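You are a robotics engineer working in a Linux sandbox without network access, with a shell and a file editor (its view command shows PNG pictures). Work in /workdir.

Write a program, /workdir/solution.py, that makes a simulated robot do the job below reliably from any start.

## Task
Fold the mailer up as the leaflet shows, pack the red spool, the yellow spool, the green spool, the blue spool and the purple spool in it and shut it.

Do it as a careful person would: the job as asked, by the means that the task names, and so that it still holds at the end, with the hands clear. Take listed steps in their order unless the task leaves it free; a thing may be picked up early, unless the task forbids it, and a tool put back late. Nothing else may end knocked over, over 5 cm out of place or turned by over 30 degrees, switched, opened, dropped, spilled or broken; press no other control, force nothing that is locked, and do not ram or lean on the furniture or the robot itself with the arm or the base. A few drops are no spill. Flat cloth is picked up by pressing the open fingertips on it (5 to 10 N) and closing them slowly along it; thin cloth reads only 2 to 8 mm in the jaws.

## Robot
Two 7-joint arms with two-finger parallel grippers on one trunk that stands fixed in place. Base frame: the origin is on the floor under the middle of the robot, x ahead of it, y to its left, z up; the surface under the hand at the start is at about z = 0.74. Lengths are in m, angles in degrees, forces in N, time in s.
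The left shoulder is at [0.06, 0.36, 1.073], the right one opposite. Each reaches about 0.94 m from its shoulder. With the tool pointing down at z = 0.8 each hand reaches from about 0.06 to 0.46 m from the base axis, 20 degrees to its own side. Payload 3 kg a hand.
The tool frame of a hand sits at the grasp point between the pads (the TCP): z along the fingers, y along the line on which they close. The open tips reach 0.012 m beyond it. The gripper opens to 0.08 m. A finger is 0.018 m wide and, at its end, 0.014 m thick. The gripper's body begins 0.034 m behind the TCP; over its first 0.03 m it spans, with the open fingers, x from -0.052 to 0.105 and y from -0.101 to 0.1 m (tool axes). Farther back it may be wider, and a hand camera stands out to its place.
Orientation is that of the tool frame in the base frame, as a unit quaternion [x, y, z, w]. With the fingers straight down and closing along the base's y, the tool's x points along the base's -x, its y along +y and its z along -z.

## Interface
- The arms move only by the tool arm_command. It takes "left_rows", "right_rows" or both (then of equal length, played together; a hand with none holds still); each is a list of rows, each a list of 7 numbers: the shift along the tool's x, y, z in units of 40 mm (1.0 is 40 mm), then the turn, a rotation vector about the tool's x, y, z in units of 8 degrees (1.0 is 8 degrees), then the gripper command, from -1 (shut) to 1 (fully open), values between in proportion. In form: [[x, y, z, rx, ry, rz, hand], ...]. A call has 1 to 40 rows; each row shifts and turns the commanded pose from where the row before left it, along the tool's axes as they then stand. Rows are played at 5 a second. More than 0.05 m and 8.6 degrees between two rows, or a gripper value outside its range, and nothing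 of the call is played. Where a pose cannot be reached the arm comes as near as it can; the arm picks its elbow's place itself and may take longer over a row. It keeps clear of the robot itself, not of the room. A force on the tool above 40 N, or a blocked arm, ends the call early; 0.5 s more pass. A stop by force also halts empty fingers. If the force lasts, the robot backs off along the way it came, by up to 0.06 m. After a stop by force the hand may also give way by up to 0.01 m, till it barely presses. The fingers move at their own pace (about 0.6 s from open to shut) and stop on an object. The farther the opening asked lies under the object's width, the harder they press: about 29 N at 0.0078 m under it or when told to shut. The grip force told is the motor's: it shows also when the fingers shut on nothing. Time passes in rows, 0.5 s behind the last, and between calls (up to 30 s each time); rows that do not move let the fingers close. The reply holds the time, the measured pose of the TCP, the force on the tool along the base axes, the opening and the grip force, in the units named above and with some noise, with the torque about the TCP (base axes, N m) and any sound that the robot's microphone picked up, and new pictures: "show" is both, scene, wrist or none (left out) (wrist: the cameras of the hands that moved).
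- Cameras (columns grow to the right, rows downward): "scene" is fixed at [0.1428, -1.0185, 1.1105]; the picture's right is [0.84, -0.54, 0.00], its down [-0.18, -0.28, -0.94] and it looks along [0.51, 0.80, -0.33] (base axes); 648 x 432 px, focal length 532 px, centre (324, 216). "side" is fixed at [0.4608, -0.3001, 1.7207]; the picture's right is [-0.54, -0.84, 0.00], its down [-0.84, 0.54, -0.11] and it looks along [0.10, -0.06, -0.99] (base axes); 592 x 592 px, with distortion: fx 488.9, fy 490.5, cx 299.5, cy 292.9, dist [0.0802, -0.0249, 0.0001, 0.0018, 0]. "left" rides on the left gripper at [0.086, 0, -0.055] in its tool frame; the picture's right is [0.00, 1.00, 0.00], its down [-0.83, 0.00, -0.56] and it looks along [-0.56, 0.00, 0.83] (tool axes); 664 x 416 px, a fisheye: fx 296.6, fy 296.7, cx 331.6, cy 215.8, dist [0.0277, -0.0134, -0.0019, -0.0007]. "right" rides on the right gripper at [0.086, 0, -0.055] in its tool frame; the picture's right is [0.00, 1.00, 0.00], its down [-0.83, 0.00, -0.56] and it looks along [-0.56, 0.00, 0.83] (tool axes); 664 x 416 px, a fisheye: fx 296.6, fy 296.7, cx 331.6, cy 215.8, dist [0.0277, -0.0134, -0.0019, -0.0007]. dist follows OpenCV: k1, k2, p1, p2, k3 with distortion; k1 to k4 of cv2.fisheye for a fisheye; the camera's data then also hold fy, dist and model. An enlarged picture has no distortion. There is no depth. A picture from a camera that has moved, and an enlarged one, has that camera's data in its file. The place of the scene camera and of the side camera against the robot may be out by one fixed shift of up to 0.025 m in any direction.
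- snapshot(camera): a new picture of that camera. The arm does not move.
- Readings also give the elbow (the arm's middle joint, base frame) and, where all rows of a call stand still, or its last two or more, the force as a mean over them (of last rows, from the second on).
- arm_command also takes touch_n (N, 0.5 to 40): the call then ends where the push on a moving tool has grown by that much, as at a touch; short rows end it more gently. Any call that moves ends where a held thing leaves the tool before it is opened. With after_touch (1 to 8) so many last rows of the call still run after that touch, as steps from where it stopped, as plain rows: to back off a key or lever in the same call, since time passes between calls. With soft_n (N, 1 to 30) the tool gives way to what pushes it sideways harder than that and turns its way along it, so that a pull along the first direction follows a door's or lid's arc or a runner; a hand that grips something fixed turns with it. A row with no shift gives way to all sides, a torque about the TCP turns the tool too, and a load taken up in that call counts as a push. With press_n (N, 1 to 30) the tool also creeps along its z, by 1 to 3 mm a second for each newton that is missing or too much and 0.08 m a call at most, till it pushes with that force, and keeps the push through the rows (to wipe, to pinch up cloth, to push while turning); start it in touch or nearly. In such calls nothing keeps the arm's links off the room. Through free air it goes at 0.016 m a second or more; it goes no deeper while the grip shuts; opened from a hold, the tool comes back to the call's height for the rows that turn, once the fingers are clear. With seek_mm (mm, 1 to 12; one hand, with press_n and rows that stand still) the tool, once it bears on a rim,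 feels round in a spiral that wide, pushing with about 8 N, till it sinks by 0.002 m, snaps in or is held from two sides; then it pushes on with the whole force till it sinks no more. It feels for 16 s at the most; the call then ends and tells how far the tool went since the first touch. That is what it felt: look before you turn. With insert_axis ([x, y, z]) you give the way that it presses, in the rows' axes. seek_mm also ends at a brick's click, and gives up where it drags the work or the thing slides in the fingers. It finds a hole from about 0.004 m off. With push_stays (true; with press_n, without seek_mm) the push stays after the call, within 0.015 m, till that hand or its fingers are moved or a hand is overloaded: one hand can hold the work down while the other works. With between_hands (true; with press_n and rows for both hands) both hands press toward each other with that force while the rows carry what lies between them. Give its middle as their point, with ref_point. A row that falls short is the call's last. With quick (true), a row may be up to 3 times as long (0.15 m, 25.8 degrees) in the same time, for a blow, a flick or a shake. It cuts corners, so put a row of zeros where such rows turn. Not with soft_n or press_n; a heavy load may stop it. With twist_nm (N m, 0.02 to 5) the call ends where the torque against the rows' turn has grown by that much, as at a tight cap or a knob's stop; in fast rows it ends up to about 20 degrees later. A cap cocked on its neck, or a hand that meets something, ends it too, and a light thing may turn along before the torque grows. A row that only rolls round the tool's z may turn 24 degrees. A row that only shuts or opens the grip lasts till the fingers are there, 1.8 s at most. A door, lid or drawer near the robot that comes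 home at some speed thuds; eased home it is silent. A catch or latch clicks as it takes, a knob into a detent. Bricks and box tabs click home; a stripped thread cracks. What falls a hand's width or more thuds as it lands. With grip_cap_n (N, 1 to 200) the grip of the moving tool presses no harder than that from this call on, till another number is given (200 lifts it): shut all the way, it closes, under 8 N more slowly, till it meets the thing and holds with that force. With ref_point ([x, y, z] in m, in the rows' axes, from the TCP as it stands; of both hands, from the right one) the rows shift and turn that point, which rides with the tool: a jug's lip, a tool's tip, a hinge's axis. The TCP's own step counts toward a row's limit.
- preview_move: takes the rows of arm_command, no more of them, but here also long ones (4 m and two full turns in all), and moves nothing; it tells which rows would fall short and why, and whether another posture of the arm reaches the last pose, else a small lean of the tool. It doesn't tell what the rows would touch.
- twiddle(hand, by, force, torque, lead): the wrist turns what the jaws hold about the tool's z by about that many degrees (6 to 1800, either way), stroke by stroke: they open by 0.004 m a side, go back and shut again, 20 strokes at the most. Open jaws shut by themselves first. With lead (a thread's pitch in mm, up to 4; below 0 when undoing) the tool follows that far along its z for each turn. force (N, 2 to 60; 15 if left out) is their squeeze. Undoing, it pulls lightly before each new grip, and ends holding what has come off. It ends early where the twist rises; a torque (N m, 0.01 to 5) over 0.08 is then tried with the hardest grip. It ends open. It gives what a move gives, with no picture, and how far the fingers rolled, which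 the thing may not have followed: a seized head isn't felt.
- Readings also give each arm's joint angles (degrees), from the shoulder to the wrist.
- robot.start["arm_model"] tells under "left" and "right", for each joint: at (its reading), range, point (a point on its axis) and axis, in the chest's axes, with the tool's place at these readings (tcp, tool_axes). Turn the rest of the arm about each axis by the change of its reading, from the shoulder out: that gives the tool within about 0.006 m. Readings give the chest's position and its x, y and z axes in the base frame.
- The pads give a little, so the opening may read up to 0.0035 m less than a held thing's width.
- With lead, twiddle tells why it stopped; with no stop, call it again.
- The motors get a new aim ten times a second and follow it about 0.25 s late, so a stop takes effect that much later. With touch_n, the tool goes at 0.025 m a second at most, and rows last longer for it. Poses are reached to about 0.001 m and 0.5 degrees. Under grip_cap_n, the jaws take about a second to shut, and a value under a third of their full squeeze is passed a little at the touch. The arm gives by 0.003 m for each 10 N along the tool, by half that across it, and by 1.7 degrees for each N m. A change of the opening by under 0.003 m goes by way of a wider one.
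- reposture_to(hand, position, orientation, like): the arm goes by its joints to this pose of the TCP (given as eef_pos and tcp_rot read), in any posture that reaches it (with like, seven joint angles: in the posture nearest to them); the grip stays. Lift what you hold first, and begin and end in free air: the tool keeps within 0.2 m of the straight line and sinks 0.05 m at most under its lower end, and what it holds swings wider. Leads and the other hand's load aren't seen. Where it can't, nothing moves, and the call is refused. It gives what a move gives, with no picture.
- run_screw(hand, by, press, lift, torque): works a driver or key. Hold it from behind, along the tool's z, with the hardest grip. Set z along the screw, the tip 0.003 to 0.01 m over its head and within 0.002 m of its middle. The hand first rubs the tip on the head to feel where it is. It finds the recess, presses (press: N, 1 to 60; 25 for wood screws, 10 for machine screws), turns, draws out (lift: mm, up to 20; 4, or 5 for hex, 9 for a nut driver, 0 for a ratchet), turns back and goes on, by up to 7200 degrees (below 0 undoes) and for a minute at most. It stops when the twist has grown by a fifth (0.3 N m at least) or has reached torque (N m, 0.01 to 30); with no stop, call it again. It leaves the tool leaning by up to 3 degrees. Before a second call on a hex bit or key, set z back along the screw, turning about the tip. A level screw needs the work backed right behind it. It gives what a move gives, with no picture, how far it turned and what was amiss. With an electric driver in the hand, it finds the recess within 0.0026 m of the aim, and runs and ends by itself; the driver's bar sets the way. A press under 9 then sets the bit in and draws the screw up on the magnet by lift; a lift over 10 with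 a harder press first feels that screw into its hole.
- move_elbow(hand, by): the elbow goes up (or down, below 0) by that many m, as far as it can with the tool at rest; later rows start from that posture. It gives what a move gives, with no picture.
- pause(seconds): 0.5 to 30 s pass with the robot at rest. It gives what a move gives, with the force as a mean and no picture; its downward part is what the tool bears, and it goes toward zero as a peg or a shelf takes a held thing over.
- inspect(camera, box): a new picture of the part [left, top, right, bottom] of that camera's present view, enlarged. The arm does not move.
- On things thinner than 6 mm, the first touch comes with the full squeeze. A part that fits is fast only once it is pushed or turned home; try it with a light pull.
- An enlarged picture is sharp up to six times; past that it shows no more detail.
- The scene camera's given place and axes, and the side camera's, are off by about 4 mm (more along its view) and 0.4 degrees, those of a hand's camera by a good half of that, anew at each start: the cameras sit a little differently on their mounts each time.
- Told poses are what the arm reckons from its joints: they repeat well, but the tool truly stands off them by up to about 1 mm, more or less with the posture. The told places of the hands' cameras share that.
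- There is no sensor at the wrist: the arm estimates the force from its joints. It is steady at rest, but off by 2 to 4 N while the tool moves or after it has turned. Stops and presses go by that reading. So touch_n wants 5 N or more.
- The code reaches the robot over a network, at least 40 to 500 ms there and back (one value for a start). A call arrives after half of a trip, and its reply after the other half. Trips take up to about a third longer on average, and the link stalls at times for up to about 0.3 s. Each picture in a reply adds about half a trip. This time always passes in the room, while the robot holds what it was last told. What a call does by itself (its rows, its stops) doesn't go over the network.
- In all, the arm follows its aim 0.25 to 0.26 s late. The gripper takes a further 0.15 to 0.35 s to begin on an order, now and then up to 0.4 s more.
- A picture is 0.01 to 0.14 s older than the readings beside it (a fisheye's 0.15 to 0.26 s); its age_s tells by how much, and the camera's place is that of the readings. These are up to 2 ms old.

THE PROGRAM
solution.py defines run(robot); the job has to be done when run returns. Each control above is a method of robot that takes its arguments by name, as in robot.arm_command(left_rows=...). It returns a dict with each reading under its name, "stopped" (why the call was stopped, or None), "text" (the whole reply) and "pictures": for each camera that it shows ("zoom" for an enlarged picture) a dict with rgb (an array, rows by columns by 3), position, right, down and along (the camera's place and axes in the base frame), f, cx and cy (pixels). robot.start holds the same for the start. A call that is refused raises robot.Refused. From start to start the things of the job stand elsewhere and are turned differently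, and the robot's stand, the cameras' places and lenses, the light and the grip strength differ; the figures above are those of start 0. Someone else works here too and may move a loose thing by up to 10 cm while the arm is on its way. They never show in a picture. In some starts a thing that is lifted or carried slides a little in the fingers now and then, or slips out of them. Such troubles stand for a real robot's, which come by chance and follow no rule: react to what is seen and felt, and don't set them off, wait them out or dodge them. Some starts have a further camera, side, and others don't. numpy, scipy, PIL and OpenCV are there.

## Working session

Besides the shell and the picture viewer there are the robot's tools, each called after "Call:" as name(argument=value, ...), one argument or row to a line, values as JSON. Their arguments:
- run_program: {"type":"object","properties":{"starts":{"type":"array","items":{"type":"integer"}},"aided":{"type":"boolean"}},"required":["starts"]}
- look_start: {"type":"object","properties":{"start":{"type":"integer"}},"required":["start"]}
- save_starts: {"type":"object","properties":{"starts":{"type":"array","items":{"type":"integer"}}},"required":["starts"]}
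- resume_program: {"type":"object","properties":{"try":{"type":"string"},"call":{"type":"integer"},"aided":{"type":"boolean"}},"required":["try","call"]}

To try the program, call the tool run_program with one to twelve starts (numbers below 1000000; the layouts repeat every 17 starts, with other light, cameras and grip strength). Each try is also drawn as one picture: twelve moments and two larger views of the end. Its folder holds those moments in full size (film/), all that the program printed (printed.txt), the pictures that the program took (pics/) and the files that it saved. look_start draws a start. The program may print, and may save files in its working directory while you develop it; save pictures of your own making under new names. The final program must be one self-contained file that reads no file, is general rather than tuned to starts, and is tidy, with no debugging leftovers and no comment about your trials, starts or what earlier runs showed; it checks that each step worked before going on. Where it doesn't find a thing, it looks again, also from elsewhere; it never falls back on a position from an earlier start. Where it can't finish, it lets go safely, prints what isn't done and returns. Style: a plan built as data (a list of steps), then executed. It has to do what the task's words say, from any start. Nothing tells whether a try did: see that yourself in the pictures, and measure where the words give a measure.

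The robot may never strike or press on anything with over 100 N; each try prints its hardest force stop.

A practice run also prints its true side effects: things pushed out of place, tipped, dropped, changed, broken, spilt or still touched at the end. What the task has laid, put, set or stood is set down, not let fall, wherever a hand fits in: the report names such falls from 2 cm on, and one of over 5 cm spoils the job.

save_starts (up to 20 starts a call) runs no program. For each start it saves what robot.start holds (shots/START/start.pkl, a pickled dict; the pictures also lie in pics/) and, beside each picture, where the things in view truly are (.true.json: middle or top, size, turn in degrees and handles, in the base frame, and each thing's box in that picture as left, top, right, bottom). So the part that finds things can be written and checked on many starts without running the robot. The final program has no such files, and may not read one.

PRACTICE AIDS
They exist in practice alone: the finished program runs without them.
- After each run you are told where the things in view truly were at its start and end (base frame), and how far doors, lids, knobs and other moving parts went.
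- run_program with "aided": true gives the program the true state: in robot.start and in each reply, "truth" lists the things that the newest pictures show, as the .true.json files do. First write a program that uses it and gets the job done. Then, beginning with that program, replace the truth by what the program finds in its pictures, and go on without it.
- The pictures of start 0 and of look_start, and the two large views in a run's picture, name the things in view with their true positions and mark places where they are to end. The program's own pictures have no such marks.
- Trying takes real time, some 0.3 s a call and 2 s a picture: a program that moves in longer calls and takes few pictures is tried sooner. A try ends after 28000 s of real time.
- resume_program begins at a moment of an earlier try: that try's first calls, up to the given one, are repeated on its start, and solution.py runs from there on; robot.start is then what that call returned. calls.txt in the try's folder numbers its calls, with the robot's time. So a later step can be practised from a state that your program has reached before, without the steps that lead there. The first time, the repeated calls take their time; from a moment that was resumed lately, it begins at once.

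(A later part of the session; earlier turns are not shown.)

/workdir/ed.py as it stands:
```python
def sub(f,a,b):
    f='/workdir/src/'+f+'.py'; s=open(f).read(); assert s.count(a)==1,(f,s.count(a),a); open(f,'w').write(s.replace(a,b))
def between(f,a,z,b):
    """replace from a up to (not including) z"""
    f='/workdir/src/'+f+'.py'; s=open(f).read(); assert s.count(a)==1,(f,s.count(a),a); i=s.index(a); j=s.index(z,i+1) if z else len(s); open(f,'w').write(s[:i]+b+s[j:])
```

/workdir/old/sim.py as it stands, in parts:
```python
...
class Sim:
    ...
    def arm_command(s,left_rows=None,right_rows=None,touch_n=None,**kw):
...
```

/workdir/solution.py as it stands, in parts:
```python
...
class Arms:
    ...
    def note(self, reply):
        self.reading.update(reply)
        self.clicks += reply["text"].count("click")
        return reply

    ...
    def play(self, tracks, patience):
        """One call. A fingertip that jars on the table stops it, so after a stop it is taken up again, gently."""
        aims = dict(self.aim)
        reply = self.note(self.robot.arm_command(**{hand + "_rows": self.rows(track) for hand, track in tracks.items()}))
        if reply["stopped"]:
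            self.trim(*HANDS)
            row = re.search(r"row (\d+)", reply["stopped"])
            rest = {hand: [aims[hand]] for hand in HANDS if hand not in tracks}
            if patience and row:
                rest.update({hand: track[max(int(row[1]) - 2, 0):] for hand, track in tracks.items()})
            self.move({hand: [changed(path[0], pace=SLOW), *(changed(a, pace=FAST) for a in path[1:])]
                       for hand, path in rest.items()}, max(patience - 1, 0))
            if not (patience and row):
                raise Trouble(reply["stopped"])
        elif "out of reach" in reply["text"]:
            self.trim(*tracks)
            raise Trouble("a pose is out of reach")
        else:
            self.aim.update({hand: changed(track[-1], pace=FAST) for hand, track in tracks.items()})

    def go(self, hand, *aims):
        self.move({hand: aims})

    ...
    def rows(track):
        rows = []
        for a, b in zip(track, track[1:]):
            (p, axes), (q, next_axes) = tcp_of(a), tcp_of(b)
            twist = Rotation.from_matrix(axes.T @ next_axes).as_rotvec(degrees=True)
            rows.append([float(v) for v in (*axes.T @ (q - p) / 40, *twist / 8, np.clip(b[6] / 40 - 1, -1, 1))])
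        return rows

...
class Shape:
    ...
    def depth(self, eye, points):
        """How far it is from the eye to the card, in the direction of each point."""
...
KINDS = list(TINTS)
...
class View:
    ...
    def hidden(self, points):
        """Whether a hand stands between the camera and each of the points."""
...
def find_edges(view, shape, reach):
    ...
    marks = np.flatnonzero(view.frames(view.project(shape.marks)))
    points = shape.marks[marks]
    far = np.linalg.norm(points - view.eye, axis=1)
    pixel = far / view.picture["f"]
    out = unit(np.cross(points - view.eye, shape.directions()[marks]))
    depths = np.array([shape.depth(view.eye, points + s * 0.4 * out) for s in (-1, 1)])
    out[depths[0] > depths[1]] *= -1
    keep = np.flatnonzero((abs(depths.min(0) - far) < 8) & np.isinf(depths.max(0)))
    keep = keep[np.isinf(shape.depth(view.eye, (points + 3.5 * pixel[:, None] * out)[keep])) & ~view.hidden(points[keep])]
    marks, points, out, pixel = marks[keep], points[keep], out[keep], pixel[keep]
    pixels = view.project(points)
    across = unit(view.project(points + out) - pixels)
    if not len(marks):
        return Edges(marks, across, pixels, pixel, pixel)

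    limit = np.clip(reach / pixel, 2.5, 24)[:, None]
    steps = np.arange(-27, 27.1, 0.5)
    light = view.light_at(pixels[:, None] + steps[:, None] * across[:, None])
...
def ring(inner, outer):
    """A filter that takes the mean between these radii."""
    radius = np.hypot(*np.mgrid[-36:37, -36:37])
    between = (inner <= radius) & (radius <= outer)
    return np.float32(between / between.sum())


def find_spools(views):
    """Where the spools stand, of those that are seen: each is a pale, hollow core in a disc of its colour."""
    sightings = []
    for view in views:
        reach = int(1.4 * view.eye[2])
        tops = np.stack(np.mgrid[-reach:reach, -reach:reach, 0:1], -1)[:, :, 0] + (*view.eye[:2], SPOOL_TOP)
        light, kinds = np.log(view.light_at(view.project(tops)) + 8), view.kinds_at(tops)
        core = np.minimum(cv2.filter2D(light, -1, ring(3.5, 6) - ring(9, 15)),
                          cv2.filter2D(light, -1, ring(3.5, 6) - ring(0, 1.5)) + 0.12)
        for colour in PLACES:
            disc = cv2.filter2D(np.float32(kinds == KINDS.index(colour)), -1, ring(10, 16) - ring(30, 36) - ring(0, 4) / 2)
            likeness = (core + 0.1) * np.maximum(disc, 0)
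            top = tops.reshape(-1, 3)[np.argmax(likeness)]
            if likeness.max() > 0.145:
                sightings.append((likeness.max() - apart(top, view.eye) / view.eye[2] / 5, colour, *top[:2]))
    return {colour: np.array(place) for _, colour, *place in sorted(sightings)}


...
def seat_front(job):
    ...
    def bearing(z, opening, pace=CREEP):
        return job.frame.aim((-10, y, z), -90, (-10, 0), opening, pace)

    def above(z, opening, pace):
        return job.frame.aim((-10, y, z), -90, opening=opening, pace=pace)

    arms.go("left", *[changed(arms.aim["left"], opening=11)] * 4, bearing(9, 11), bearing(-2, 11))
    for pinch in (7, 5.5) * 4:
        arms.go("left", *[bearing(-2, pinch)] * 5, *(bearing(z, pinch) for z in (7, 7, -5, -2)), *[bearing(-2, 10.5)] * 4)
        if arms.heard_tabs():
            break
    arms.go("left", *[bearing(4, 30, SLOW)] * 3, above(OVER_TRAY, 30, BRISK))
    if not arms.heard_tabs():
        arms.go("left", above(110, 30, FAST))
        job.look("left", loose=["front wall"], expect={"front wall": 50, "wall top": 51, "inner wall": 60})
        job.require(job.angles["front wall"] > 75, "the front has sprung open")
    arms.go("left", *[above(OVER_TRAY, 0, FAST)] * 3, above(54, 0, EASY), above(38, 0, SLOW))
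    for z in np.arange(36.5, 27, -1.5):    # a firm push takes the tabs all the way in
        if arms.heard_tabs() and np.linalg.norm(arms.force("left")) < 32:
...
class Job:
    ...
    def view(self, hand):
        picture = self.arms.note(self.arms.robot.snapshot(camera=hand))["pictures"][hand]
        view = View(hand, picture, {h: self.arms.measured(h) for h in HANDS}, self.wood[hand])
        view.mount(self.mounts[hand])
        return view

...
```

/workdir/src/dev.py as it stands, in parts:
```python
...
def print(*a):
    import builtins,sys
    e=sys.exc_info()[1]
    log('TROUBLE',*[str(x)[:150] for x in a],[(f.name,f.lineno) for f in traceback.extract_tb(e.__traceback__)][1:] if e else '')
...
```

```bash
cd /workdir && cat > tmp/e.py <<'EOF'
from ed import *
sub('core','''        reply = self.note(self.robot.arm_command(**{hand + "_rows": self.rows(track) for hand, track in tracks.items()}))
''','''        rows = {hand + "_rows": self.rows(track) for hand, track in tracks.items()}
        reply = self.note(self.robot.arm_command(**rows))
''')
sub('eyes','''    keep = keep[np.isinf(shape.depth(view.eye, (points + 3.5 * pixel[:, None] * out)[keep])) & ~view.hidden(points[keep])]
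''','''    beside = points + 3.5 * pixel[:, None] * out
    keep = keep[np.isinf(shape.depth(view.eye, beside[keep])) & ~view.hidden(points[keep])]
''')
sub('eyes','''            disc = cv2.filter2D(np.float32(kinds == KINDS.index(colour)), -1, ring(10, 16) - ring(30, 36) - ring(0, 4) / 2)
''','''            tinted = np.float32(kinds == KINDS.index(colour))
            disc = cv2.filter2D(tinted, -1, ring(10, 16) - ring(30, 36) - ring(0, 4) / 2)
''')
sub('fold','''        arms.go("left", *[bearing(-2, pinch)] * 5, *(bearing(z, pinch) for z in (7, 7, -5, -2)), *[bearing(-2, 10.5)] * 4)
''','''        arms.go("left", *[bearing(-2, pinch)] * 5, *(bearing(z, pinch) for z in (7, 7, -5, -2)),
                *[bearing(-2, 10.5)] * 4)
''')
EOF
PYTHONPATH=. python3 tmp/e.py; ./fin; cp solution.py old/final_a.py; python3 -c "
for s in (4012,17035,23004,58331,77771,123456,250008,404040,777777,912345): print(s,s%17)"
```

```text
4012 0
17035 1
23004 3
58331 4
77771 13
123456 2
250008 6
404040 1
777777 10
912345 6
```

Call:
run_program(
  starts=[4012,17035,123456,23004,58331,250009,777777,77771,404053,912355],
)

```text
start 4012: the program ran to its end; ended at 626 s after 300 calls; force stops 0; side effects: none; picture: runs/083_start4012/film.png
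truly, at the start (base frame, m): mailer middle [0.587, -0.308, 0.742], turned 90.0 degrees; red spool middle [0.438, -0.545, 0.751], turned -1.0 degrees; mailer inside top [0.585, -0.308, 0.743], turned 90.0 degrees; yellow spool middle [0.402, -0.618, 0.751], turned 131.0 degrees; green spool middle [0.74, -0.508, 0.751], turned 144.0 degrees; blue spool middle [0.769, -0.17, 0.751], turned -123.0 degrees; purple spool middle [0.532, -0.1, 0.751], turned 152.0 degrees; mailer right back ear middle [0.498, -0.195, 0.742], turned to 0.0 degrees (shut 90.0, open 0.0); mailer right lid wing middle [0.41, -0.205, 0.741], turned to 0.0 degrees (shut 90.0, open 0.0); mailer right side middle [0.586, -0.194, 0.742], turned to -0.0 degrees (shut 90.0, open 0.0); mailer left lid wing middle [0.411, -0.413, 0.741], turned to 0.0 degrees (shut 90.0, open 0.0); mailer left back ear middle [0.499, -0.423, 0.742], turned to 0.0 degrees (shut 90.0, open 0.0); mailer right front ear middle [0.678, -0.194, 0.742], turned to -0.0 degrees (shut 90.0, open 0.0); mailer back wall middle [0.498, -0.309, 0.742], turned to -0.0 degrees (shut 90.0, open 0.0); mailer lid middle [0.414, -0.309, 0.741], turned to 0.0 degrees (shut 90.0, open 0.0); mailer left side middle [0.588, -0.422, 0.742], turned to -0.0 degrees (shut 90.0, open 0.0)
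truly, at the end (base frame, m): mailer middle [0.483, -0.177, 0.741], turned -97.0 degrees; red spool middle [0.481, -0.124, 0.754], turned -8.0 degrees; mailer inside top [0.484, -0.178, 0.743], turned -97.0 degrees; yellow spool middle [0.473, -0.174, 0.754], turned 123.0 degrees; green spool middle [0.467, -0.224, 0.754], turned 118.0 degrees; blue spool middle [0.518, -0.212, 0.754], turned 140.0 degrees; purple spool middle [0.524, -0.151, 0.754], turned -155.0 degrees; folded blue t-shirt middle [0.786, 0.066, 0.77], turned -89.0 degrees; folded yellow t-shirt middle [0.791, 0.072, 0.75], turned -91.0 degrees; mailer left side middle [0.494, -0.086, 0.764], turned to 89.2 degrees (shut 90.0, open 0.0); mailer right side middle [0.471, -0.268, 0.764], turned to 89.2 degrees (shut 90.0, open 0.0); mailer right back ear middle [0.537, -0.251, 0.764], turned to 89.4 degrees (shut 90.0, open 0.0); mailer left lid wing middle [0.498, -0.095, 0.77], turned to 102.6 degrees (shut 90.0, open 0.0); mailer right lid wing middle [0.476, -0.261, 0.77], turned to 102.6 degrees (shut 90.0, open 0.0); dobby lag middle [0.285, -0.82, 0.747], turned -180.0 degrees; mailer left front ear middle [0.428, -0.107, 0.764], turned to 89.6 degrees (shut 90.0, open 0.0)
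truly, parts that move: mailer right back ear turns from 90 (shut) to 0 (open) degrees: 0 at the start, -8.3 to 159.2 on the way, 89.4 at the end; mailer right lid wing turns from 90 (shut) to 0 (open) degrees: 0 at the start, -3.4 to 172 on the way, 102.6 at the end; mailer right side turns from 90 (shut) to 0 (open) degrees: -0 at the start, -0.2 to 138.5 on the way, 89.2 at the end; mailer left lid wing turns from 90 (shut) to 0 (open) degrees: 0 at the start, -0.1 to 172 on the way, 102.6 at the end; mailer left back ear turns from 90 (shut) to 0 (open) degrees: 0 at the start, -8.9 to 160.7 on the way, 89.4 at the end; mailer right front ear turns from 90 (shut) to 0 (open) degrees: -0 at the start, -8.4 to 131.3 on the way, 89.6 at the end; mailer back wall turns from 90 (shut) to 0 (open) degrees: -0 at the start, -0.3 to 90.6 on the way, 87.3 at the end; mailer lid turns from 90 (shut) to 0 (open) degrees: 0 at the start, -1.2 to 93 on the way, 93 at the end

start 17035: the program ran to its end; ended at 561 s after 279 calls; force stops 0; side effects: none; picture: runs/083_start17035/film.png
truly, at the start (base frame, m): mailer middle [0.451, -0.36, 0.741], turned -119.0 degrees; red spool middle [0.606, -0.561, 0.753], turned 113.0 degrees; mailer inside top [0.453, -0.361, 0.743], turned -119.0 degrees; yellow spool middle [0.468, -0.573, 0.751], turned 100.0 degrees; green spool middle [0.375, -0.566, 0.751], turned -72.0 degrees; blue spool middle [0.711, -0.266, 0.751], turned 133.0 degrees; purple spool middle [0.515, -0.151, 0.751], turned 114.0 degrees; mailer right back ear middle [0.472, -0.503, 0.741], turned to 0.0 degrees (shut 90.0, open 0.0); mailer right lid wing middle [0.553, -0.537, 0.741], turned to 0.0 degrees (shut 90.0, open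 0.0); mailer right side middle [0.395, -0.46, 0.741], turned to 0.0 degrees (shut 90.0, open 0.0); mailer back wall middle [0.529, -0.404, 0.741], turned to -0.0 degrees (shut 90.0, open 0.0); mailer lid middle [0.602, -0.446, 0.741], turned to -0.0 degrees (shut 90.0, open 0.0); folded blue t-shirt middle [0.686, 0.066, 0.77], turned -89.0 degrees; mailer right front ear middle [0.315, -0.415, 0.741], turned to -0.0 degrees (shut 90.0, open 0.0); folded yellow t-shirt middle [0.691, 0.072, 0.75], turned -91.0 degrees; mailer lid flap middle [0.671, -0.485, 0.741], turned to 0.0 degrees (shut 90.0, open 0.0)
truly, at the end (base frame, m): mailer middle [0.474, -0.176, 0.741], turned -96.0 degrees; red spool middle [0.474, -0.126, 0.754], turned 106.0 degrees; mailer inside top [0.476, -0.176, 0.743], turned -96.0 degrees; green spool middle [0.462, -0.225, 0.754], turned -79.0 degrees; blue spool middle [0.504, -0.211, 0.754], turned 51.0 degrees; purple spool middle [0.514, -0.148, 0.754], turned -132.0 degrees; folded blue t-shirt middle [0.686, 0.066, 0.77], turned -89.0 degrees; folded yellow t-shirt middle [0.691, 0.072, 0.75], turned -91.0 degrees; leaflet middle [0.881, -0.368, 0.873], turned -92.0 degrees; mailer left side middle [0.484, -0.085, 0.764], turned to 89.5 degrees (shut 90.0, open 0.0); mailer left lid wing middle [0.488, -0.094, 0.768], turned to 102.6 degrees (shut 90.0, open 0.0); mailer right side middle [0.464, -0.267, 0.764], turned to 89.5 degrees (shut 90.0, open 0.0); mailer right back ear middle [0.53, -0.249, 0.764], turned to 89.4 degrees (shut 90.0, open 0.0); mailer right lid wing middle [0.47, -0.259, 0.768], turned to 102.4 degrees (shut 90.0, open 0.0); mailer left front ear middle [0.418, -0.106, 0.764], turned to 89.6 degrees (shut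 90.0, open 0.0); mailer left back ear middle [0.544, -0.117, 0.764], turned to 89.4 degrees (shut 90.0, open 0.0)
truly, parts that move: mailer right back ear turns from 90 (shut) to 0 (open) degrees: 0 at the start, -8.4 to 161 on the way, 89.4 at the end; mailer right lid wing turns from 90 (shut) to 0 (open) degrees: 0 at the start, -2.8 to 172 on the way, 102.4 at the end; mailer right side turns from 90 (shut) to 0 (open) degrees: 0 at the start, -0.1 to 138.5 on the way, 89.5 at the end; mailer back wall turns from 90 (shut) to 0 (open) degrees: -0 at the start, -0.3 to 90.6 on the way, 87.4 at the end; mailer lid turns from 90 (shut) to 0 (open) degrees: -0 at the start, -0.5 to 94.4 on the way, 94.4 at the end; mailer right front ear turns from 90 (shut) to 0 (open) degrees: -0 at the start, -8.5 to 131.5 on the way, 89.6 at the end; mailer lid flap turns from 90 (shut) to 0 (open) degrees: 0 at the start, -0.8 to 111.1 on the way, 85.2 at the end; mailer left front ear turns from 90 (shut) to 0 (open) degrees: -0 at the start, -9.6 to 131.5 on the way, 89.6 at the end

start 123456: the program ran to its end; ended at 562 s after 276 calls; force stops 0; side effects: none; picture: runs/083_start123456/film.png
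truly, at the start (base frame, m): mailer middle [0.544, -0.447, 0.741], turned -123.0 degrees; red spool middle [0.377, -0.587, 0.751], turned -136.0 degrees; mailer inside top [0.546, -0.448, 0.743], turned -123.0 degrees; yellow spool middle [0.449, -0.624, 0.751], turned 61.0 degrees; green spool middle [0.522, -0.638, 0.751], turned -19.0 degrees; blue spool middle [0.675, -0.292, 0.751], turned 77.0 degrees; purple spool middle [0.587, -0.195, 0.751], turned 102.0 degrees; mailer left front ear middle [0.53, -0.301, 0.741], turned to -0.0 degrees (shut 90.0, open 0.0); mailer inner wall middle [0.427, -0.37, 0.741], turned to 0.0 degrees (shut 90.0, open 0.0); mailer wall top middle [0.448, -0.384, 0.741], turned to -0.0 degrees (shut 90.0, open 0.0); mailer right front ear middle [0.405, -0.492, 0.741], turned to -0.0 degrees (shut 90.0, open 0.0); mailer front wall middle [0.47, -0.398, 0.741], turned to -0.0 degrees (shut 90.0, open 0.0); folded blue t-shirt middle [0.736, 0.016, 0.77], turned -89.0 degrees; folded yellow t-shirt middle [0.741, 0.022, 0.75], turned -91.0 degrees; mailer right side middle [0.482, -0.543, 0.741], turned to 0.0 degrees (shut 90.0, open 0.0); mailer left side middle [0.607, -0.351, 0.741], turned to 0.0 degrees (shut 90.0, open 0.0)
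truly, at the end (base frame, m): mailer middle [0.48, -0.201, 0.741], turned -96.0 degrees; red spool middle [0.476, -0.152, 0.754], turned -142.0 degrees; mailer inside top [0.482, -0.201, 0.743], turned -96.0 degrees; yellow spool middle [0.474, -0.2, 0.754], turned 25.0 degrees; green spool middle [0.468, -0.25, 0.754], turned -25.0 degrees; blue spool middle [0.514, -0.236, 0.754], turned 146.0 degrees; purple spool middle [0.519, -0.174, 0.754], turned 141.0 degrees; mailer right side middle [0.471, -0.293, 0.764], turned to 89.2 degrees (shut 90.0, open 0.0); mailer right back ear middle [0.537, -0.274, 0.764], turned to 89.4 degrees (shut 90.0, open 0.0); folded blue t-shirt middle [0.736, 0.016, 0.77], turned -89.0 degrees; mailer right lid wing middle [0.476, -0.285, 0.77], turned to 102.5 degrees (shut 90.0, open 0.0); folded yellow t-shirt middle [0.741, 0.022, 0.75], turned -91.0 degrees; leaflet middle [0.966, -0.454, 0.873], turned -91.0 degrees; mailer left side middle [0.489, -0.11, 0.764], turned to 89.2 degrees (shut 90.0, open 0.0); mailer left lid wing middle [0.493, -0.119, 0.77], turned to 102.5 degrees (shut 90.0, open 0.0)
truly, parts that move: mailer left front ear turns from 90 (shut) to 0 (open) degrees: -0 at the start, -9.1 to 131.5 on the way, 89.6 at the end; mailer inner wall turns from 90 (shut) to 0 (open) degrees: 0 at the start, -1.4 to 107.8 on the way, 90.7 at the end; mailer wall top turns from 90 (shut) to 0 (open) degrees: -0 at the start, -0 to 89.8 on the way, 88.4 at the end; mailer right front ear turns from 90 (shut) to 0 (open) degrees: -0 at the start, -9.1 to 131.4 on the way, 89.6 at the end; mailer front wall turns from 90 (shut) to 0 (open) degrees: -0 at the start, -0 to 91 on the way, 89.3 at the end; mailer right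 side turns from 90 (shut) to 0 (open) degrees: 0 at the start, -0.1 to 138.8 on the way, 89.2 at the end; mailer left side turns from 90 (shut) to 0 (open) degrees: 0 at the start, -0.1 to 138.8 on the way, 89.2 at the end; mailer right back ear turns from 90 (shut) to 0 (open) degrees: 0 at the start, -9.1 to 159.7 on the way, 89.4 at the end

start 23004: the program ran to its end; ended at 545 s after 281 calls; force stops 1, the hardest at 40 N; side effects: none; picture: runs/083_start23004/film.png
truly, at the start (base frame, m): mailer middle [0.465, -0.346, 0.741], turned -106.0 degrees; red spool middle [0.54, -0.533, 0.751], turned -97.0 degrees; mailer inside top [0.467, -0.346, 0.743], turned -106.0 degrees; yellow spool middle [0.314, -0.585, 0.751], turned -159.0 degrees; green spool middle [0.464, -0.546, 0.751], turned -172.0 degrees; blue spool middle [0.618, -0.138, 0.751], turned 69.0 degrees; purple spool middle [0.477, -0.128, 0.751], turned -146.0 degrees; mailer right side middle [0.433, -0.456, 0.741], turned to 0.0 degrees (shut 90.0, open 0.0); mailer right front ear middle [0.345, -0.43, 0.741], turned to -0.0 degrees (shut 90.0, open 0.0); mailer right back ear middle [0.519, -0.48, 0.741], turned to 0.0 degrees (shut 90.0, open 0.0); mailer right lid wing middle [0.605, -0.494, 0.741], turned to 0.0 degrees (shut 90.0, open 0.0); mailer front wall middle [0.379, -0.321, 0.741], turned to -0.0 degrees (shut 90.0, open 0.0); mailer wall top middle [0.355, -0.314, 0.741], turned to -0.0 degrees (shut 90.0, open 0.0); folded blue t-shirt middle [0.686, 0.116, 0.77], turned -89.0 degrees; mailer back wall middle [0.551, -0.371, 0.741], turned to -0.0 degrees (shut 90.0, open 0.0); mailer inner wall middle [0.33, -0.307, 0.741], turned to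 0.0 degrees (shut 90.0, open 0.0)
truly, at the end (base frame, m): mailer middle [0.414, -0.157, 0.741], turned -83.0 degrees; red spool middle [0.4, -0.106, 0.754], turned -121.0 degrees; mailer inside top [0.416, -0.157, 0.743], turned -83.0 degrees; yellow spool middle [0.409, -0.157, 0.754], turned -153.0 degrees; green spool middle [0.413, -0.206, 0.754], turned -165.0 degrees; blue spool middle [0.457, -0.184, 0.754], turned 152.0 degrees; purple spool middle [0.447, -0.12, 0.754], turned -49.0 degrees; folded blue t-shirt middle [0.686, 0.116, 0.77], turned -89.0 degrees; folded yellow t-shirt middle [0.691, 0.122, 0.75], turned -91.0 degrees; mailer left side middle [0.404, -0.066, 0.764], turned to 89.2 degrees (shut 90.0, open 0.0); mailer left lid wing middle [0.409, -0.074, 0.77], turned to 102.6 degrees (shut 90.0, open 0.0); mailer left back ear middle [0.47, -0.084, 0.764], turned to 89.4 degrees (shut 90.0, open 0.0)
truly, parts that move: mailer right side turns from 90 (shut) to 0 (open) degrees: 0 at the start, -0.2 to 140.8 on the way, 89.2 at the end; mailer right front ear turns from 90 (shut) to 0 (open) degrees: -0 at the start, -13.2 to 135 on the way, 89.6 at the end; mailer right back ear turns from 90 (shut) to 0 (open) degrees: 0 at the start, -13.2 to 159.9 on the way, 89.4 at the end; mailer right lid wing turns from 90 (shut) to 0 (open) degrees: 0 at the start, -1.2 to 172 on the way, 102.6 at the end; mailer front wall turns from 90 (shut) to 0 (open) degrees: -0 at the start, -0 to 90.8 on the way, 89.3 at the end; mailer wall top turns from 90 (shut) to 0 (open) degrees: -0 at the start, -0.2 to 97.2 on the way, 88.8 at the end; mailer back wall turns from 90 (shut) to 0 (open) degrees: -0 at the start, -0.2 to 90.6 on the way, 87.3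 at the end; mailer inner wall turns from 90 (shut) to 0 (open) degrees: 0 at the start, 0 to 107.5 on the way, 90.3 at the end

start 58331: the program ran to its end; ended at 626 s after 273 calls; force stops 0; side effects: none; picture: runs/083_start58331/film.png
truly, at the start (base frame, m): mailer middle [0.587, -0.38, 0.741], turned -87.0 degrees; red spool middle [0.352, -0.516, 0.751], turned -60.0 degrees; mailer inside top [0.589, -0.38, 0.743], turned -87.0 degrees; yellow spool middle [0.621, -0.616, 0.751], turned -124.0 degrees; green spool middle [0.451, -0.551, 0.751], turned 124.0 degrees; blue spool middle [0.522, -0.064, 0.751], turned 173.0 degrees; purple spool middle [0.444, -0.237, 0.751], turned -148.0 degrees; folded blue t-shirt middle [0.736, 0.066, 0.77], turned -89.0 degrees; folded yellow t-shirt middle [0.741, 0.072, 0.75], turned -91.0 degrees; mailer right front ear middle [0.502, -0.499, 0.741], turned to -0.0 degrees (shut 90.0, open 0.0); mailer inner wall middle [0.447, -0.388, 0.741], turned to 0.0 degrees (shut 90.0, open 0.0); mailer wall top middle [0.472, -0.387, 0.741], turned to -0.0 degrees (shut 90.0, open 0.0); mailer left back ear middle [0.669, -0.261, 0.741], turned to 0.0 degrees (shut 90.0, open 0.0); mailer left side middle [0.58, -0.266, 0.741], turned to 0.0 degrees (shut 90.0, open 0.0); mailer front wall middle [0.498, -0.385, 0.741], turned to -0.0 degrees (shut 90.0, open 0.0); mailer right side middle [0.594, -0.494, 0.741], turned to 0.0 degrees (shut 90.0, open 0.0)
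truly, at the end (base frame, m): mailer middle [0.476, -0.18, 0.741], turned -91.0 degrees; red spool middle [0.468, -0.128, 0.754], turned -61.0 degrees; mailer inside top [0.478, -0.18, 0.743], turned -91.0 degrees; yellow spool middle [0.47, -0.177, 0.754], turned -125.0 degrees; green spool middle [0.466, -0.228, 0.754], turned 123.0 degrees; blue spool middle [0.51, -0.212, 0.754], turned -99.0 degrees; purple spool middle [0.513, -0.149, 0.754], turned -57.0 degrees; folded blue t-shirt middle [0.736, 0.066, 0.77], turned -89.0 degrees; folded yellow t-shirt middle [0.741, 0.072, 0.75], turned -91.0 degrees; mailer right side middle [0.474, -0.272, 0.764], turned to 89.4 degrees (shut 90.0, open 0.0); mailer left side middle [0.478, -0.088, 0.764], turned to 89.4 degrees (shut 90.0, open 0.0); mailer right lid wing middle [0.479, -0.263, 0.769], turned to 102.6 degrees (shut 90.0, open 0.0); mailer left lid wing middle [0.482, -0.097, 0.769], turned to 102.6 degrees (shut 90.0, open 0.0); mailer right back ear middle [0.538, -0.248, 0.764], turned to 89.4 degrees (shut 90.0, open 0.0); mailer left back ear middle [0.541, -0.115, 0.764], turned to 89.4 degrees (shut 90.0, open 0.0)
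truly, parts that move: mailer right front ear turns from 90 (shut) to 0 (open) degrees: -0 at the start, -8.5 to 128.3 on the way, 89.6 at the end; mailer inner wall turns from 90 (shut) to 0 (open) degrees: 0 at the start, -0.3 to 108.1 on the way, 90.3 at the end; mailer wall top turns from 90 (shut) to 0 (open) degrees: -0 at the start, -0 to 90 on the way, 88.7 at the end; mailer left back ear turns from 90 (shut) to 0 (open) degrees: 0 at the start, -10.2 to 160.3 on the way, 89.4 at the end; mailer left side turns from 90 (shut) to 0 (open) degrees: 0 at the start, -0.2 to 139.3 on the way, 89.4 at the end; mailer front wall turns from 90 (shut) to 0 (open) degrees: -0 at the start, -0 to 90.7 on the way, 89.3 at the end; mailer right side turns from 90 (shut) to 0 (open) degrees: 0 at the start, -0.2 to 138.5 on the way, 89.4 at the end; mailer left front ear turns from 90 (shut) to 0 (open) degrees: -0 at the start, -10.2 to 136.5 on the way, 89.6 at the end

start 250009: the program ran to its end; ended at 557 s after 273 calls; force stops 0; side effects: none; picture: runs/083_start250009/film.png
truly, at the start (base frame, m): mailer middle [0.529, -0.43, 0.741], turned -81.0 degrees; red spool middle [0.423, -0.673, 0.751], turned -166.0 degrees; mailer inside top [0.531, -0.429, 0.743], turned -81.0 degrees; yellow spool middle [0.356, -0.597, 0.751], turned 73.0 degrees; green spool middle [0.678, -0.599, 0.751], turned 137.0 degrees; blue spool middle [0.481, -0.254, 0.751], turned 103.0 degrees; purple spool middle [0.61, -0.153, 0.751], turned -26.0 degrees; mailer inner wall middle [0.39, -0.451, 0.741], turned to 0.0 degrees (shut 90.0, open 0.0); mailer wall top middle [0.415, -0.448, 0.741], turned to -0.0 degrees (shut 90.0, open 0.0); mailer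 front wall middle [0.441, -0.444, 0.741], turned to -0.0 degrees (shut 90.0, open 0.0); mailer right front ear middle [0.456, -0.557, 0.741], turned to -0.0 degrees (shut 90.0, open 0.0); mailer left front ear middle [0.421, -0.331, 0.741], turned to -0.0 degrees (shut 90.0, open 0.0); folded blue t-shirt middle [0.736, 0.016, 0.77], turned -89.0 degrees; folded yellow t-shirt middle [0.741, 0.022, 0.75], turned -91.0 degrees; mailer right side middle [0.547, -0.543, 0.741], turned to 0.0 degrees (shut 90.0, open 0.0); mailer left side middle [0.511, -0.317, 0.741], turned to 0.0 degrees (shut 90.0, open 0.0)
truly, at the end (base frame, m): mailer middle [0.466, -0.197, 0.741], turned -93.0 degrees; red spool middle [0.458, -0.145, 0.754], turned -169.0 degrees; mailer inside top [0.468, -0.198, 0.743], turned -93.0 degrees; yellow spool middle [0.456, -0.194, 0.754], turned 71.0 degrees; green spool middle [0.455, -0.245, 0.754], turned 134.0 degrees; blue spool middle [0.502, -0.229, 0.754], turned -171.0 degrees; purple spool middle [0.501, -0.167, 0.754], turned 16.0 degrees; folded blue t-shirt middle [0.736, 0.016, 0.77], turned -89.0 degrees; mailer right side middle [0.461, -0.289, 0.764], turned to 89.2 degrees (shut 90.0, open 0.0); mailer right lid wing middle [0.466, -0.281, 0.77], turned to 102.6 degrees (shut 90.0, open 0.0); mailer right back ear middle [0.526, -0.267, 0.764], turned to 89.4 degrees (shut 90.0, open 0.0); folded yellow t-shirt middle [0.741, 0.022, 0.75], turned -91.0 degrees; mailer left side middle [0.472, -0.106, 0.764], turned to 89.2 degrees (shut 90.0, open 0.0); mailer left lid wing middle [0.476, -0.114, 0.77], turned to 102.6 degrees (shut 90.0, open 0.0); leaflet middle [0.911, -0.332, 0.873], turned -89.0 degrees
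truly, parts that move: mailer inner wall turns from 90 (shut) to 0 (open) degrees: 0 at the start, -0.1 to 108 on the way, 91.7 at the end; mailer wall top turns from 90 (shut) to 0 (open) degrees: -0 at the start, -0 to 89 on the way, 87.4 at the end; mailer front wall turns from 90 (shut) to 0 (open) degrees: -0 at the start, -0 to 90.8 on the way, 89.3 at the end; mailer right front ear turns from 90 (shut) to 0 (open) degrees: -0 at the start, -5.8 to 130.6 on the way, 89.6 at the end; mailer left front ear turns from 90 (shut) to 0 (open) degrees: -0 at the start, -9.8 to 131.9 on the way, 89.6 at the end; mailer right side turns from 90 (shut) to 0 (open) degrees: 0 at the start, -0.1 to 137.2 on the way, 89.2 at the end; mailer left side turns from 90 (shut) to 0 (open) degrees: 0 at the start, -0.1 to 139.2 on the way, 89.2 at the end; mailer back wall turns from 90 (shut) to 0 (open) degrees: -0 at the start, -0.2 to 90.6 on the way, 87.3 at the end

start 777777: the program ran to its end; ended at 656 s after 303 calls; force stops 2, the hardest at 40 N; side effects: none; picture: runs/083_start777777/film.png
truly, at the start (base frame, m): mailer middle [0.647, -0.359, 0.741], turned -117.0 degrees; red spool middle [0.789, -0.521, 0.754], turned -167.0 degrees; mailer inside top [0.648, -0.36, 0.743], turned -117.0 degrees; yellow spool middle [0.515, -0.538, 0.751], turned 1.0 degrees; green spool middle [0.712, -0.536, 0.753], turned -20.0 degrees; blue spool middle [0.776, -0.133, 0.751], turned -125.0 degrees; purple spool middle [0.632, -0.046, 0.751], turned 144.0 degrees; mailer right front ear middle [0.513, -0.419, 0.741], turned to -0.0 degrees (shut 90.0, open 0.0); mailer right side middle [0.595, -0.461, 0.741], turned to 0.0 degrees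 (shut 90.0, open 0.0); mailer left front ear middle [0.617, -0.216, 0.741], turned to -0.0 degrees (shut 90.0, open 0.0); mailer inner wall middle [0.522, -0.295, 0.741], turned to -0.0 degrees (shut 90.0, open 0.0); mailer wall top middle [0.544, -0.307, 0.741], turned to -0.0 degrees (shut 90.0, open 0.0); mailer front wall middle [0.567, -0.318, 0.741], turned to -0.0 degrees (shut 90.0, open 0.0); folded blue t-shirt middle [0.836, 0.116, 0.77], turned -89.0 degrees; mailer left side middle [0.699, -0.257, 0.741], turned to 0.0 degrees (shut 90.0, open 0.0); mailer right back ear middle [0.674, -0.501, 0.741], turned to 0.0 degrees (shut 90.0, open 0.0)
truly, at the end (base frame, m): mailer middle [0.484, -0.182, 0.741], turned -92.0 degrees; red spool middle [0.481, -0.129, 0.754], turned 161.0 degrees; mailer inside top [0.486, -0.182, 0.743], turned -92.0 degrees; yellow spool middle [0.475, -0.18, 0.754], turned 0.0 degrees; green spool middle [0.474, -0.231, 0.754], turned -21.0 degrees; blue spool middle [0.521, -0.213, 0.754], turned -66.0 degrees; purple spool middle [0.523, -0.152, 0.754], turned -126.0 degrees; dobby lag middle [0.335, -0.77, 0.747], turned -180.0 degrees; dobby lag middle [0.335, -0.83, 0.747], turned -180.0 degrees; mailer right side middle [0.48, -0.273, 0.764], turned to 89.1 degrees (shut 90.0, open 0.0); mailer right lid wing middle [0.485, -0.265, 0.77], turned to 102.6 degrees (shut 90.0, open 0.0); mailer left side middle [0.487, -0.09, 0.764], turned to 89.1 degrees (shut 90.0, open 0.0); folded blue t-shirt middle [0.836, 0.116, 0.77], turned -89.0 degrees; mailer right back ear middle [0.545, -0.25, 0.764], turned to 89.4 degrees (shut 90.0, open 0.0); mailer left lid wing middle [0.491, -0.099, 0.77], turned to 102.6 degrees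 (shut 90.0, open 0.0); dobby lag middle [0.335, -0.89, 0.747], turned -180.0 degrees
truly, parts that move: mailer right front ear turns from 90 (shut) to 0 (open) degrees: -0 at the start, -9.4 to 118.9 on the way, 89.6 at the end; mailer right side turns from 90 (shut) to 0 (open) degrees: 0 at the start, -0.1 to 138.9 on the way, 89.1 at the end; mailer left front ear turns from 90 (shut) to 0 (open) degrees: -0 at the start, -9.5 to 132.7 on the way, 89.6 at the end; mailer inner wall turns from 90 (shut) to 0 (open) degrees: -0 at the start, -1.4 to 108 on the way, 91.2 at the end; mailer wall top turns from 90 (shut) to 0 (open) degrees: -0 at the start, -0 to 89.1 on the way, 87.9 at the end; mailer front wall turns from 90 (shut) to 0 (open) degrees: -0 at the start, -0.1 to 91.2 on the way, 89.3 at the end; mailer left side turns from 90 (shut) to 0 (open) degrees: 0 at the start, -0.1 to 139 on the way, 89.1 at the end; mailer right back ear turns from 90 (shut) to 0 (open) degrees: 0 at the start, -9.3 to 160.8 on the way, 89.4 at the end

start 77771: the program ran to its end; ended at 514 s after 264 calls; force stops 0; side effects: none; picture: runs/083_start77771/film.png
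truly, at the start (base frame, m): mailer middle [0.638, -0.323, 0.741], turned -71.0 degrees; red spool middle [0.615, -0.53, 0.751], turned -140.0 degrees; mailer inside top [0.64, -0.322, 0.743], turned -71.0 degrees; yellow spool middle [0.461, -0.483, 0.751], turned 27.0 degrees; green spool middle [0.737, -0.511, 0.751], turned 92.0 degrees; blue spool middle [0.524, -0.137, 0.751], turned -73.0 degrees; purple spool middle [0.69, -0.071, 0.751], turned -94.0 degrees; mailer left side middle [0.6, -0.215, 0.741], turned to 0.0 degrees (shut 90.0, open 0.0); mailer left back ear middle [0.684, -0.186, 0.741], turned to 0.0 degrees (shut 90.0, open 0.0); mailer left front ear middle [0.513, -0.246, 0.741], turned to -0.0 degrees (shut 90.0, open 0.0); mailer left lid wing middle [0.769, -0.166, 0.741], turned to 0.0 degrees (shut 90.0, open 0.0); mailer front wall middle [0.554, -0.352, 0.741], turned to -0.0 degrees (shut 90.0, open 0.0); mailer back wall middle [0.722, -0.293, 0.741], turned to -0.0 degrees (shut 90.0, open 0.0); mailer wall top middle [0.529, -0.361, 0.741], turned to -0.0 degrees (shut 90.0, open 0.0); mailer inner wall middle [0.505, -0.369, 0.741], turned to 0.0 degrees (shut 90.0, open 0.0); mailer lid middle [0.801, -0.265, 0.741], turned to -0.0 degrees (shut 90.0, open 0.0)
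truly, at the end (base frame, m): mailer middle [0.479, -0.181, 0.741], turned -90.0 degrees; red spool middle [0.474, -0.129, 0.754], turned -140.0 degrees; mailer inside top [0.481, -0.181, 0.743], turned -90.0 degrees; yellow spool middle [0.473, -0.178, 0.754], turned 27.0 degrees; green spool middle [0.472, -0.229, 0.754], turned 92.0 degrees; blue spool middle [0.516, -0.212, 0.754], turned 16.0 degrees; purple spool middle [0.518, -0.148, 0.754], turned 11.0 degrees; dobby lag middle [0.335, -0.77, 0.747], turned -180.0 degrees; dobby lag middle [0.335, -0.83, 0.747], turned -180.0 degrees; mailer right side middle [0.478, -0.273, 0.764], turned to 89.2 degrees (shut 90.0, open 0.0); mailer left side middle [0.48, -0.089, 0.764], turned to 89.2 degrees (shut 90.0, open 0.0); mailer right lid wing middle [0.483, -0.264, 0.77], turned to 102.6 degrees (shut 90.0, open 0.0); folded blue t-shirt middle [0.836, 0.116, 0.77], turned -89.0 degrees; mailer left lid wing middle [0.484, -0.098, 0.77], turned to 102.6 degrees (shut 90.0, open 0.0); mailer right back ear middle [0.542, -0.248, 0.764], turned to 89.4 degrees (shut 90.0, open 0.0); dobby lag middle [0.335, -0.89, 0.747], turned -180.0 degrees
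truly, parts that move: mailer left side turns from 90 (shut) to 0 (open) degrees: 0 at the start, -0.2 to 138.2 on the way, 89.2 at the end; mailer left back ear turns from 90 (shut) to 0 (open) degrees: 0 at the start, -7.8 to 161.3 on the way, 89.4 at the end; mailer left front ear turns from 90 (shut) to 0 (open) degrees: -0 at the start, -7.9 to 137.9 on the way, 89.6 at the end; mailer left lid wing turns from 90 (shut) to 0 (open) degrees: 0 at the start, -0.1 to 172 on the way, 102.6 at the end; mailer front wall turns from 90 (shut) to 0 (open) degrees: -0 at the start, -0 to 91.1 on the way, 89.3 at the end; mailer back wall turns from 90 (shut) to 0 (open) degrees: -0 at the start, -0.2 to 90.6 on the way, 87.3 at the end; mailer wall top turns from 90 (shut) to 0 (open) degrees: -0 at the start, -0 to 97.3 on the way, 88.4 at the end; mailer inner wall turns from 90 (shut) to 0 (open) degrees: 0 at the start, -0.2 to 108.5 on the way, 90.7 at the end

start 404053: the program ran to its end; ended at 613 s after 286 calls; force stops 0; side effects: none; picture: runs/083_start404053/film.png
truly, at the start (base frame, m): mailer middle [0.518, -0.468, 0.741], turned -58.0 degrees; red spool middle [0.35, -0.667, 0.751], turned 98.0 degrees; mailer inside top [0.519, -0.467, 0.743], turned -58.0 degrees; yellow spool middle [0.599, -0.631, 0.751], turned -66.0 degrees; green spool middle [0.665, -0.657, 0.751], turned -23.0 degrees; blue spool middle [0.525, -0.258, 0.751], turned 160.0 degrees; purple spool middle [0.599, -0.19, 0.751], turned 155.0 degrees; mailer inner wall middle [0.399, -0.543, 0.741], turned to 0.0 degrees (shut 90.0, open 0.0); mailer wall top middle [0.42, -0.529, 0.741], turned to -0.0 degrees (shut 90.0, open 0.0); mailer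 front wall middle [0.442, -0.515, 0.741], turned to -0.0 degrees (shut 90.0, open 0.0); folded blue t-shirt middle [0.736, -0.034, 0.77], turned -89.0 degrees; mailer left front ear middle [0.379, -0.42, 0.741], turned to -0.0 degrees (shut 90.0, open 0.0); mailer right front ear middle [0.501, -0.613, 0.741], turned to -0.0 degrees (shut 90.0, open 0.0); folded yellow t-shirt middle [0.741, -0.028, 0.75], turned -91.0 degrees; mailer left side middle [0.457, -0.371, 0.741], turned to 0.0 degrees (shut 90.0, open 0.0); mailer right side middle [0.578, -0.564, 0.741], turned to 0.0 degrees (shut 90.0, open 0.0)
truly, at the end (base frame, m): mailer middle [0.474, -0.239, 0.741], turned -98.0 degrees; mailer inside top [0.476, -0.239, 0.743], turned -98.0 degrees; yellow spool middle [0.464, -0.238, 0.754], turned -105.0 degrees; green spool middle [0.459, -0.288, 0.754], turned -31.0 degrees; blue spool middle [0.505, -0.276, 0.754], turned -123.0 degrees; purple spool middle [0.515, -0.213, 0.754], turned -170.0 degrees; mailer right back ear middle [0.527, -0.314, 0.764], turned to 89.4 degrees (shut 90.0, open 0.0); mailer right side middle [0.461, -0.33, 0.764], turned to 89.4 degrees (shut 90.0, open 0.0); mailer right lid wing middle [0.467, -0.322, 0.768], turned to 102.6 degrees (shut 90.0, open 0.0); leaflet middle [0.909, -0.411, 0.873], turned -95.0 degrees; mailer back wall middle [0.541, -0.249, 0.764], turned to 87.3 degrees (shut 90.0, open 0.0); mailer right front ear middle [0.402, -0.292, 0.764], turned to 89.6 degrees (shut 90.0, open 0.0); mailer lid middle [0.481, -0.24, 0.785], turned to 94.1 degrees (shut 90.0, open 0.0); folded blue t-shirt middle [0.736, -0.034, 0.77], turned -89.0 degrees; folded yellow t-shirt middle [0.741, -0.028, 0.75],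 turned -91.0 degrees
truly, parts that move: mailer inner wall turns from 90 (shut) to 0 (open) degrees: 0 at the start, -1.4 to 108.4 on the way, 90.8 at the end; mailer wall top turns from 90 (shut) to 0 (open) degrees: -0 at the start, -0 to 89.8 on the way, 88.3 at the end; mailer front wall turns from 90 (shut) to 0 (open) degrees: -0 at the start, -0 to 91.3 on the way, 89.3 at the end; mailer left front ear turns from 90 (shut) to 0 (open) degrees: -0 at the start, -10.6 to 132.2 on the way, 89.6 at the end; mailer right front ear turns from 90 (shut) to 0 (open) degrees: -0 at the start, -7.7 to 132.5 on the way, 89.6 at the end; mailer left side turns from 90 (shut) to 0 (open) degrees: 0 at the start, -0.1 to 139.5 on the way, 89.4 at the end; mailer right side turns from 90 (shut) to 0 (open) degrees: 0 at the start, -0.2 to 138.1 on the way, 89.4 at the end; mailer back wall turns from 90 (shut) to 0 (open) degrees: -0 at the start, -0.3 to 90.6 on the way, 87.3 at the end

start 912355: the program ran to its end; ended at 597 s after 292 calls; force stops 0; side effects: none; picture: runs/083_start912355/film.png
truly, at the start (base frame, m): mailer middle [0.546, -0.307, 0.742], turned 69.0 degrees; red spool middle [0.652, -0.541, 0.751], turned 47.0 degrees; mailer inside top [0.545, -0.306, 0.743], turned 69.0 degrees; yellow spool middle [0.749, -0.528, 0.751], turned 97.0 degrees; green spool middle [0.534, -0.51, 0.751], turned 39.0 degrees; blue spool middle [0.59, -0.087, 0.751], turned -104.0 degrees; purple spool middle [0.785, -0.151, 0.751], turned -111.0 degrees; mailer right back ear middle [0.504, -0.169, 0.742], turned to 0.0 degrees (shut 90.0, open 0.0); mailer right lid wing middle [0.419, -0.147, 0.741], turned to 0.0 degrees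 (shut 90.0, open 0.0); mailer left lid wing middle [0.345, -0.341, 0.741], turned to 0.0 degrees (shut 90.0, open 0.0); mailer right side middle [0.587, -0.2, 0.742], turned to -0.0 degrees (shut 90.0, open 0.0); mailer left back ear middle [0.423, -0.382, 0.742], turned to 0.0 degrees (shut 90.0, open 0.0); mailer lid middle [0.384, -0.245, 0.741], turned to 0.0 degrees (shut 90.0, open 0.0); mailer left side middle [0.505, -0.413, 0.742], turned to -0.0 degrees (shut 90.0, open 0.0); mailer back wall middle [0.463, -0.275, 0.742], turned to -0.0 degrees (shut 90.0, open 0.0); folded blue t-shirt middle [0.786, 0.066, 0.77], turned -89.0 degrees
truly, at the end (base frame, m): mailer middle [0.476, -0.182, 0.741], turned -91.0 degrees; red spool middle [0.468, -0.13, 0.754], turned 47.0 degrees; mailer inside top [0.477, -0.182, 0.743], turned -91.0 degrees; yellow spool middle [0.469, -0.18, 0.754], turned 97.0 degrees; green spool middle [0.468, -0.231, 0.754], turned 38.0 degrees; blue spool middle [0.513, -0.214, 0.754], turned -44.0 degrees; purple spool middle [0.513, -0.151, 0.754], turned -22.0 degrees; folded blue t-shirt middle [0.786, 0.066, 0.77], turned -89.0 degrees; mailer right side middle [0.475, -0.274, 0.764], turned to 89.3 degrees (shut 90.0, open 0.0); folded yellow t-shirt middle [0.791, 0.072, 0.75], turned -91.0 degrees; mailer right lid wing middle [0.479, -0.265, 0.769], turned to 102.6 degrees (shut 90.0, open 0.0); mailer left side middle [0.477, -0.09, 0.764], turned to 89.3 degrees (shut 90.0, open 0.0); dobby lag middle [0.285, -0.82, 0.747], turned -180.0 degrees; mailer right back ear middle [0.538, -0.249, 0.764], turned to 89.4 degrees (shut 90.0, open 0.0); mailer left lid wing middle [0.481, -0.099, 0.769], turned to 102.6 degrees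 (shut 90.0, open 0.0); mailer left back ear middle [0.54, -0.116, 0.764], turned to 89.4 degrees (shut 90.0, open 0.0)
truly, parts that move: mailer right back ear turns from 90 (shut) to 0 (open) degrees: 0 at the start, -11 to 160.9 on the way, 89.4 at the end; mailer right lid wing turns from 90 (shut) to 0 (open) degrees: 0 at the start, -3.1 to 172 on the way, 102.6 at the end; mailer left lid wing turns from 90 (shut) to 0 (open) degrees: 0 at the start, -0.4 to 172 on the way, 102.6 at the end; mailer right side turns from 90 (shut) to 0 (open) degrees: -0 at the start, -0.1 to 139.7 on the way, 89.3 at the end; mailer left back ear turns from 90 (shut) to 0 (open) degrees: 0 at the start, -10.1 to 161 on the way, 89.4 at the end; mailer lid turns from 90 (shut) to 0 (open) degrees: 0 at the start, -1.3 to 93.6 on the way, 93.6 at the end; mailer left side turns from 90 (shut) to 0 (open) degrees: -0 at the start, -0.1 to 139.3 on the way, 89.3 at the end; mailer back wall turns from 90 (shut) to 0 (open) degrees: -0 at the start, -0.2 to 90.6 on the way, 87.3 at the end
```

```bash
cd /workdir; for d in runs/083_*; do echo == $d; cat $d/printed.txt | tail -5; ls $d/film | tail -2; done; cmp solution.py old/final_a.py && echo same; cat mont.py
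```

```text
== runs/083_start123456
10_477s.png
11_562s.png
== runs/083_start17035
10_477s.png
11_561s.png
== runs/083_start23004
10_444s.png
11_545s.png
== runs/083_start250009
10_453s.png
11_557s.png
== runs/083_start4012
10_517s.png
11_626s.png
== runs/083_start404053
10_513s.png
11_613s.png
== runs/083_start58331
10_511s.png
11_626s.png
== runs/083_start77771
10_426s.png
11_514s.png
== runs/083_start777777
10_545s.png
11_656s.png
== runs/083_start912355
10_495s.png
11_597s.png
same
import sys,glob,cv2,numpy as np,os
# usage: mont.py [run|-] pattern cols width [from to]
run=sys.argv[1]; run=sorted(glob.glob('runs/*'))[-1] if run=='-' else glob.glob(f'runs/{run}*')[0]
fs=sorted(glob.glob(f'{run}/{sys.argv[2]}.png')); cols=int(sys.argv[3]); w=int(sys.argv[4])
if len(sys.argv)>5: fs=[fs[int(i)] for i in sys.argv[5].split(',')] if ',' in sys.argv[5] else fs[int(sys.argv[5]):int(sys.argv[6]) if len(sys.argv)>6 else None]
ims=[]
for f in fs:
    a=cv2.imread(f); a=cv2.resize(a,(w,int(a.shape[0]*w/a.shape[1])),interpolation=cv2.INTER_AREA); cv2.putText(a,os.path.basename(f)[:-4],(3,14),0,.45,(0,255,255),1); ims.append(a)
rows=[]
for i in range(0,len(ims),cols):
    r=ims[i:i+cols]; h=max(a.shape[0] for a in r); o=np.zeros((h,w*cols,3),'u1')
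    for j,a in enumerate(r): o[:a.shape[0],j*w:j*w+w]=a
    rows.append(o)
cv2.imwrite('tmp/a.png',np.vstack(rows)); print(run,len(fs))
```

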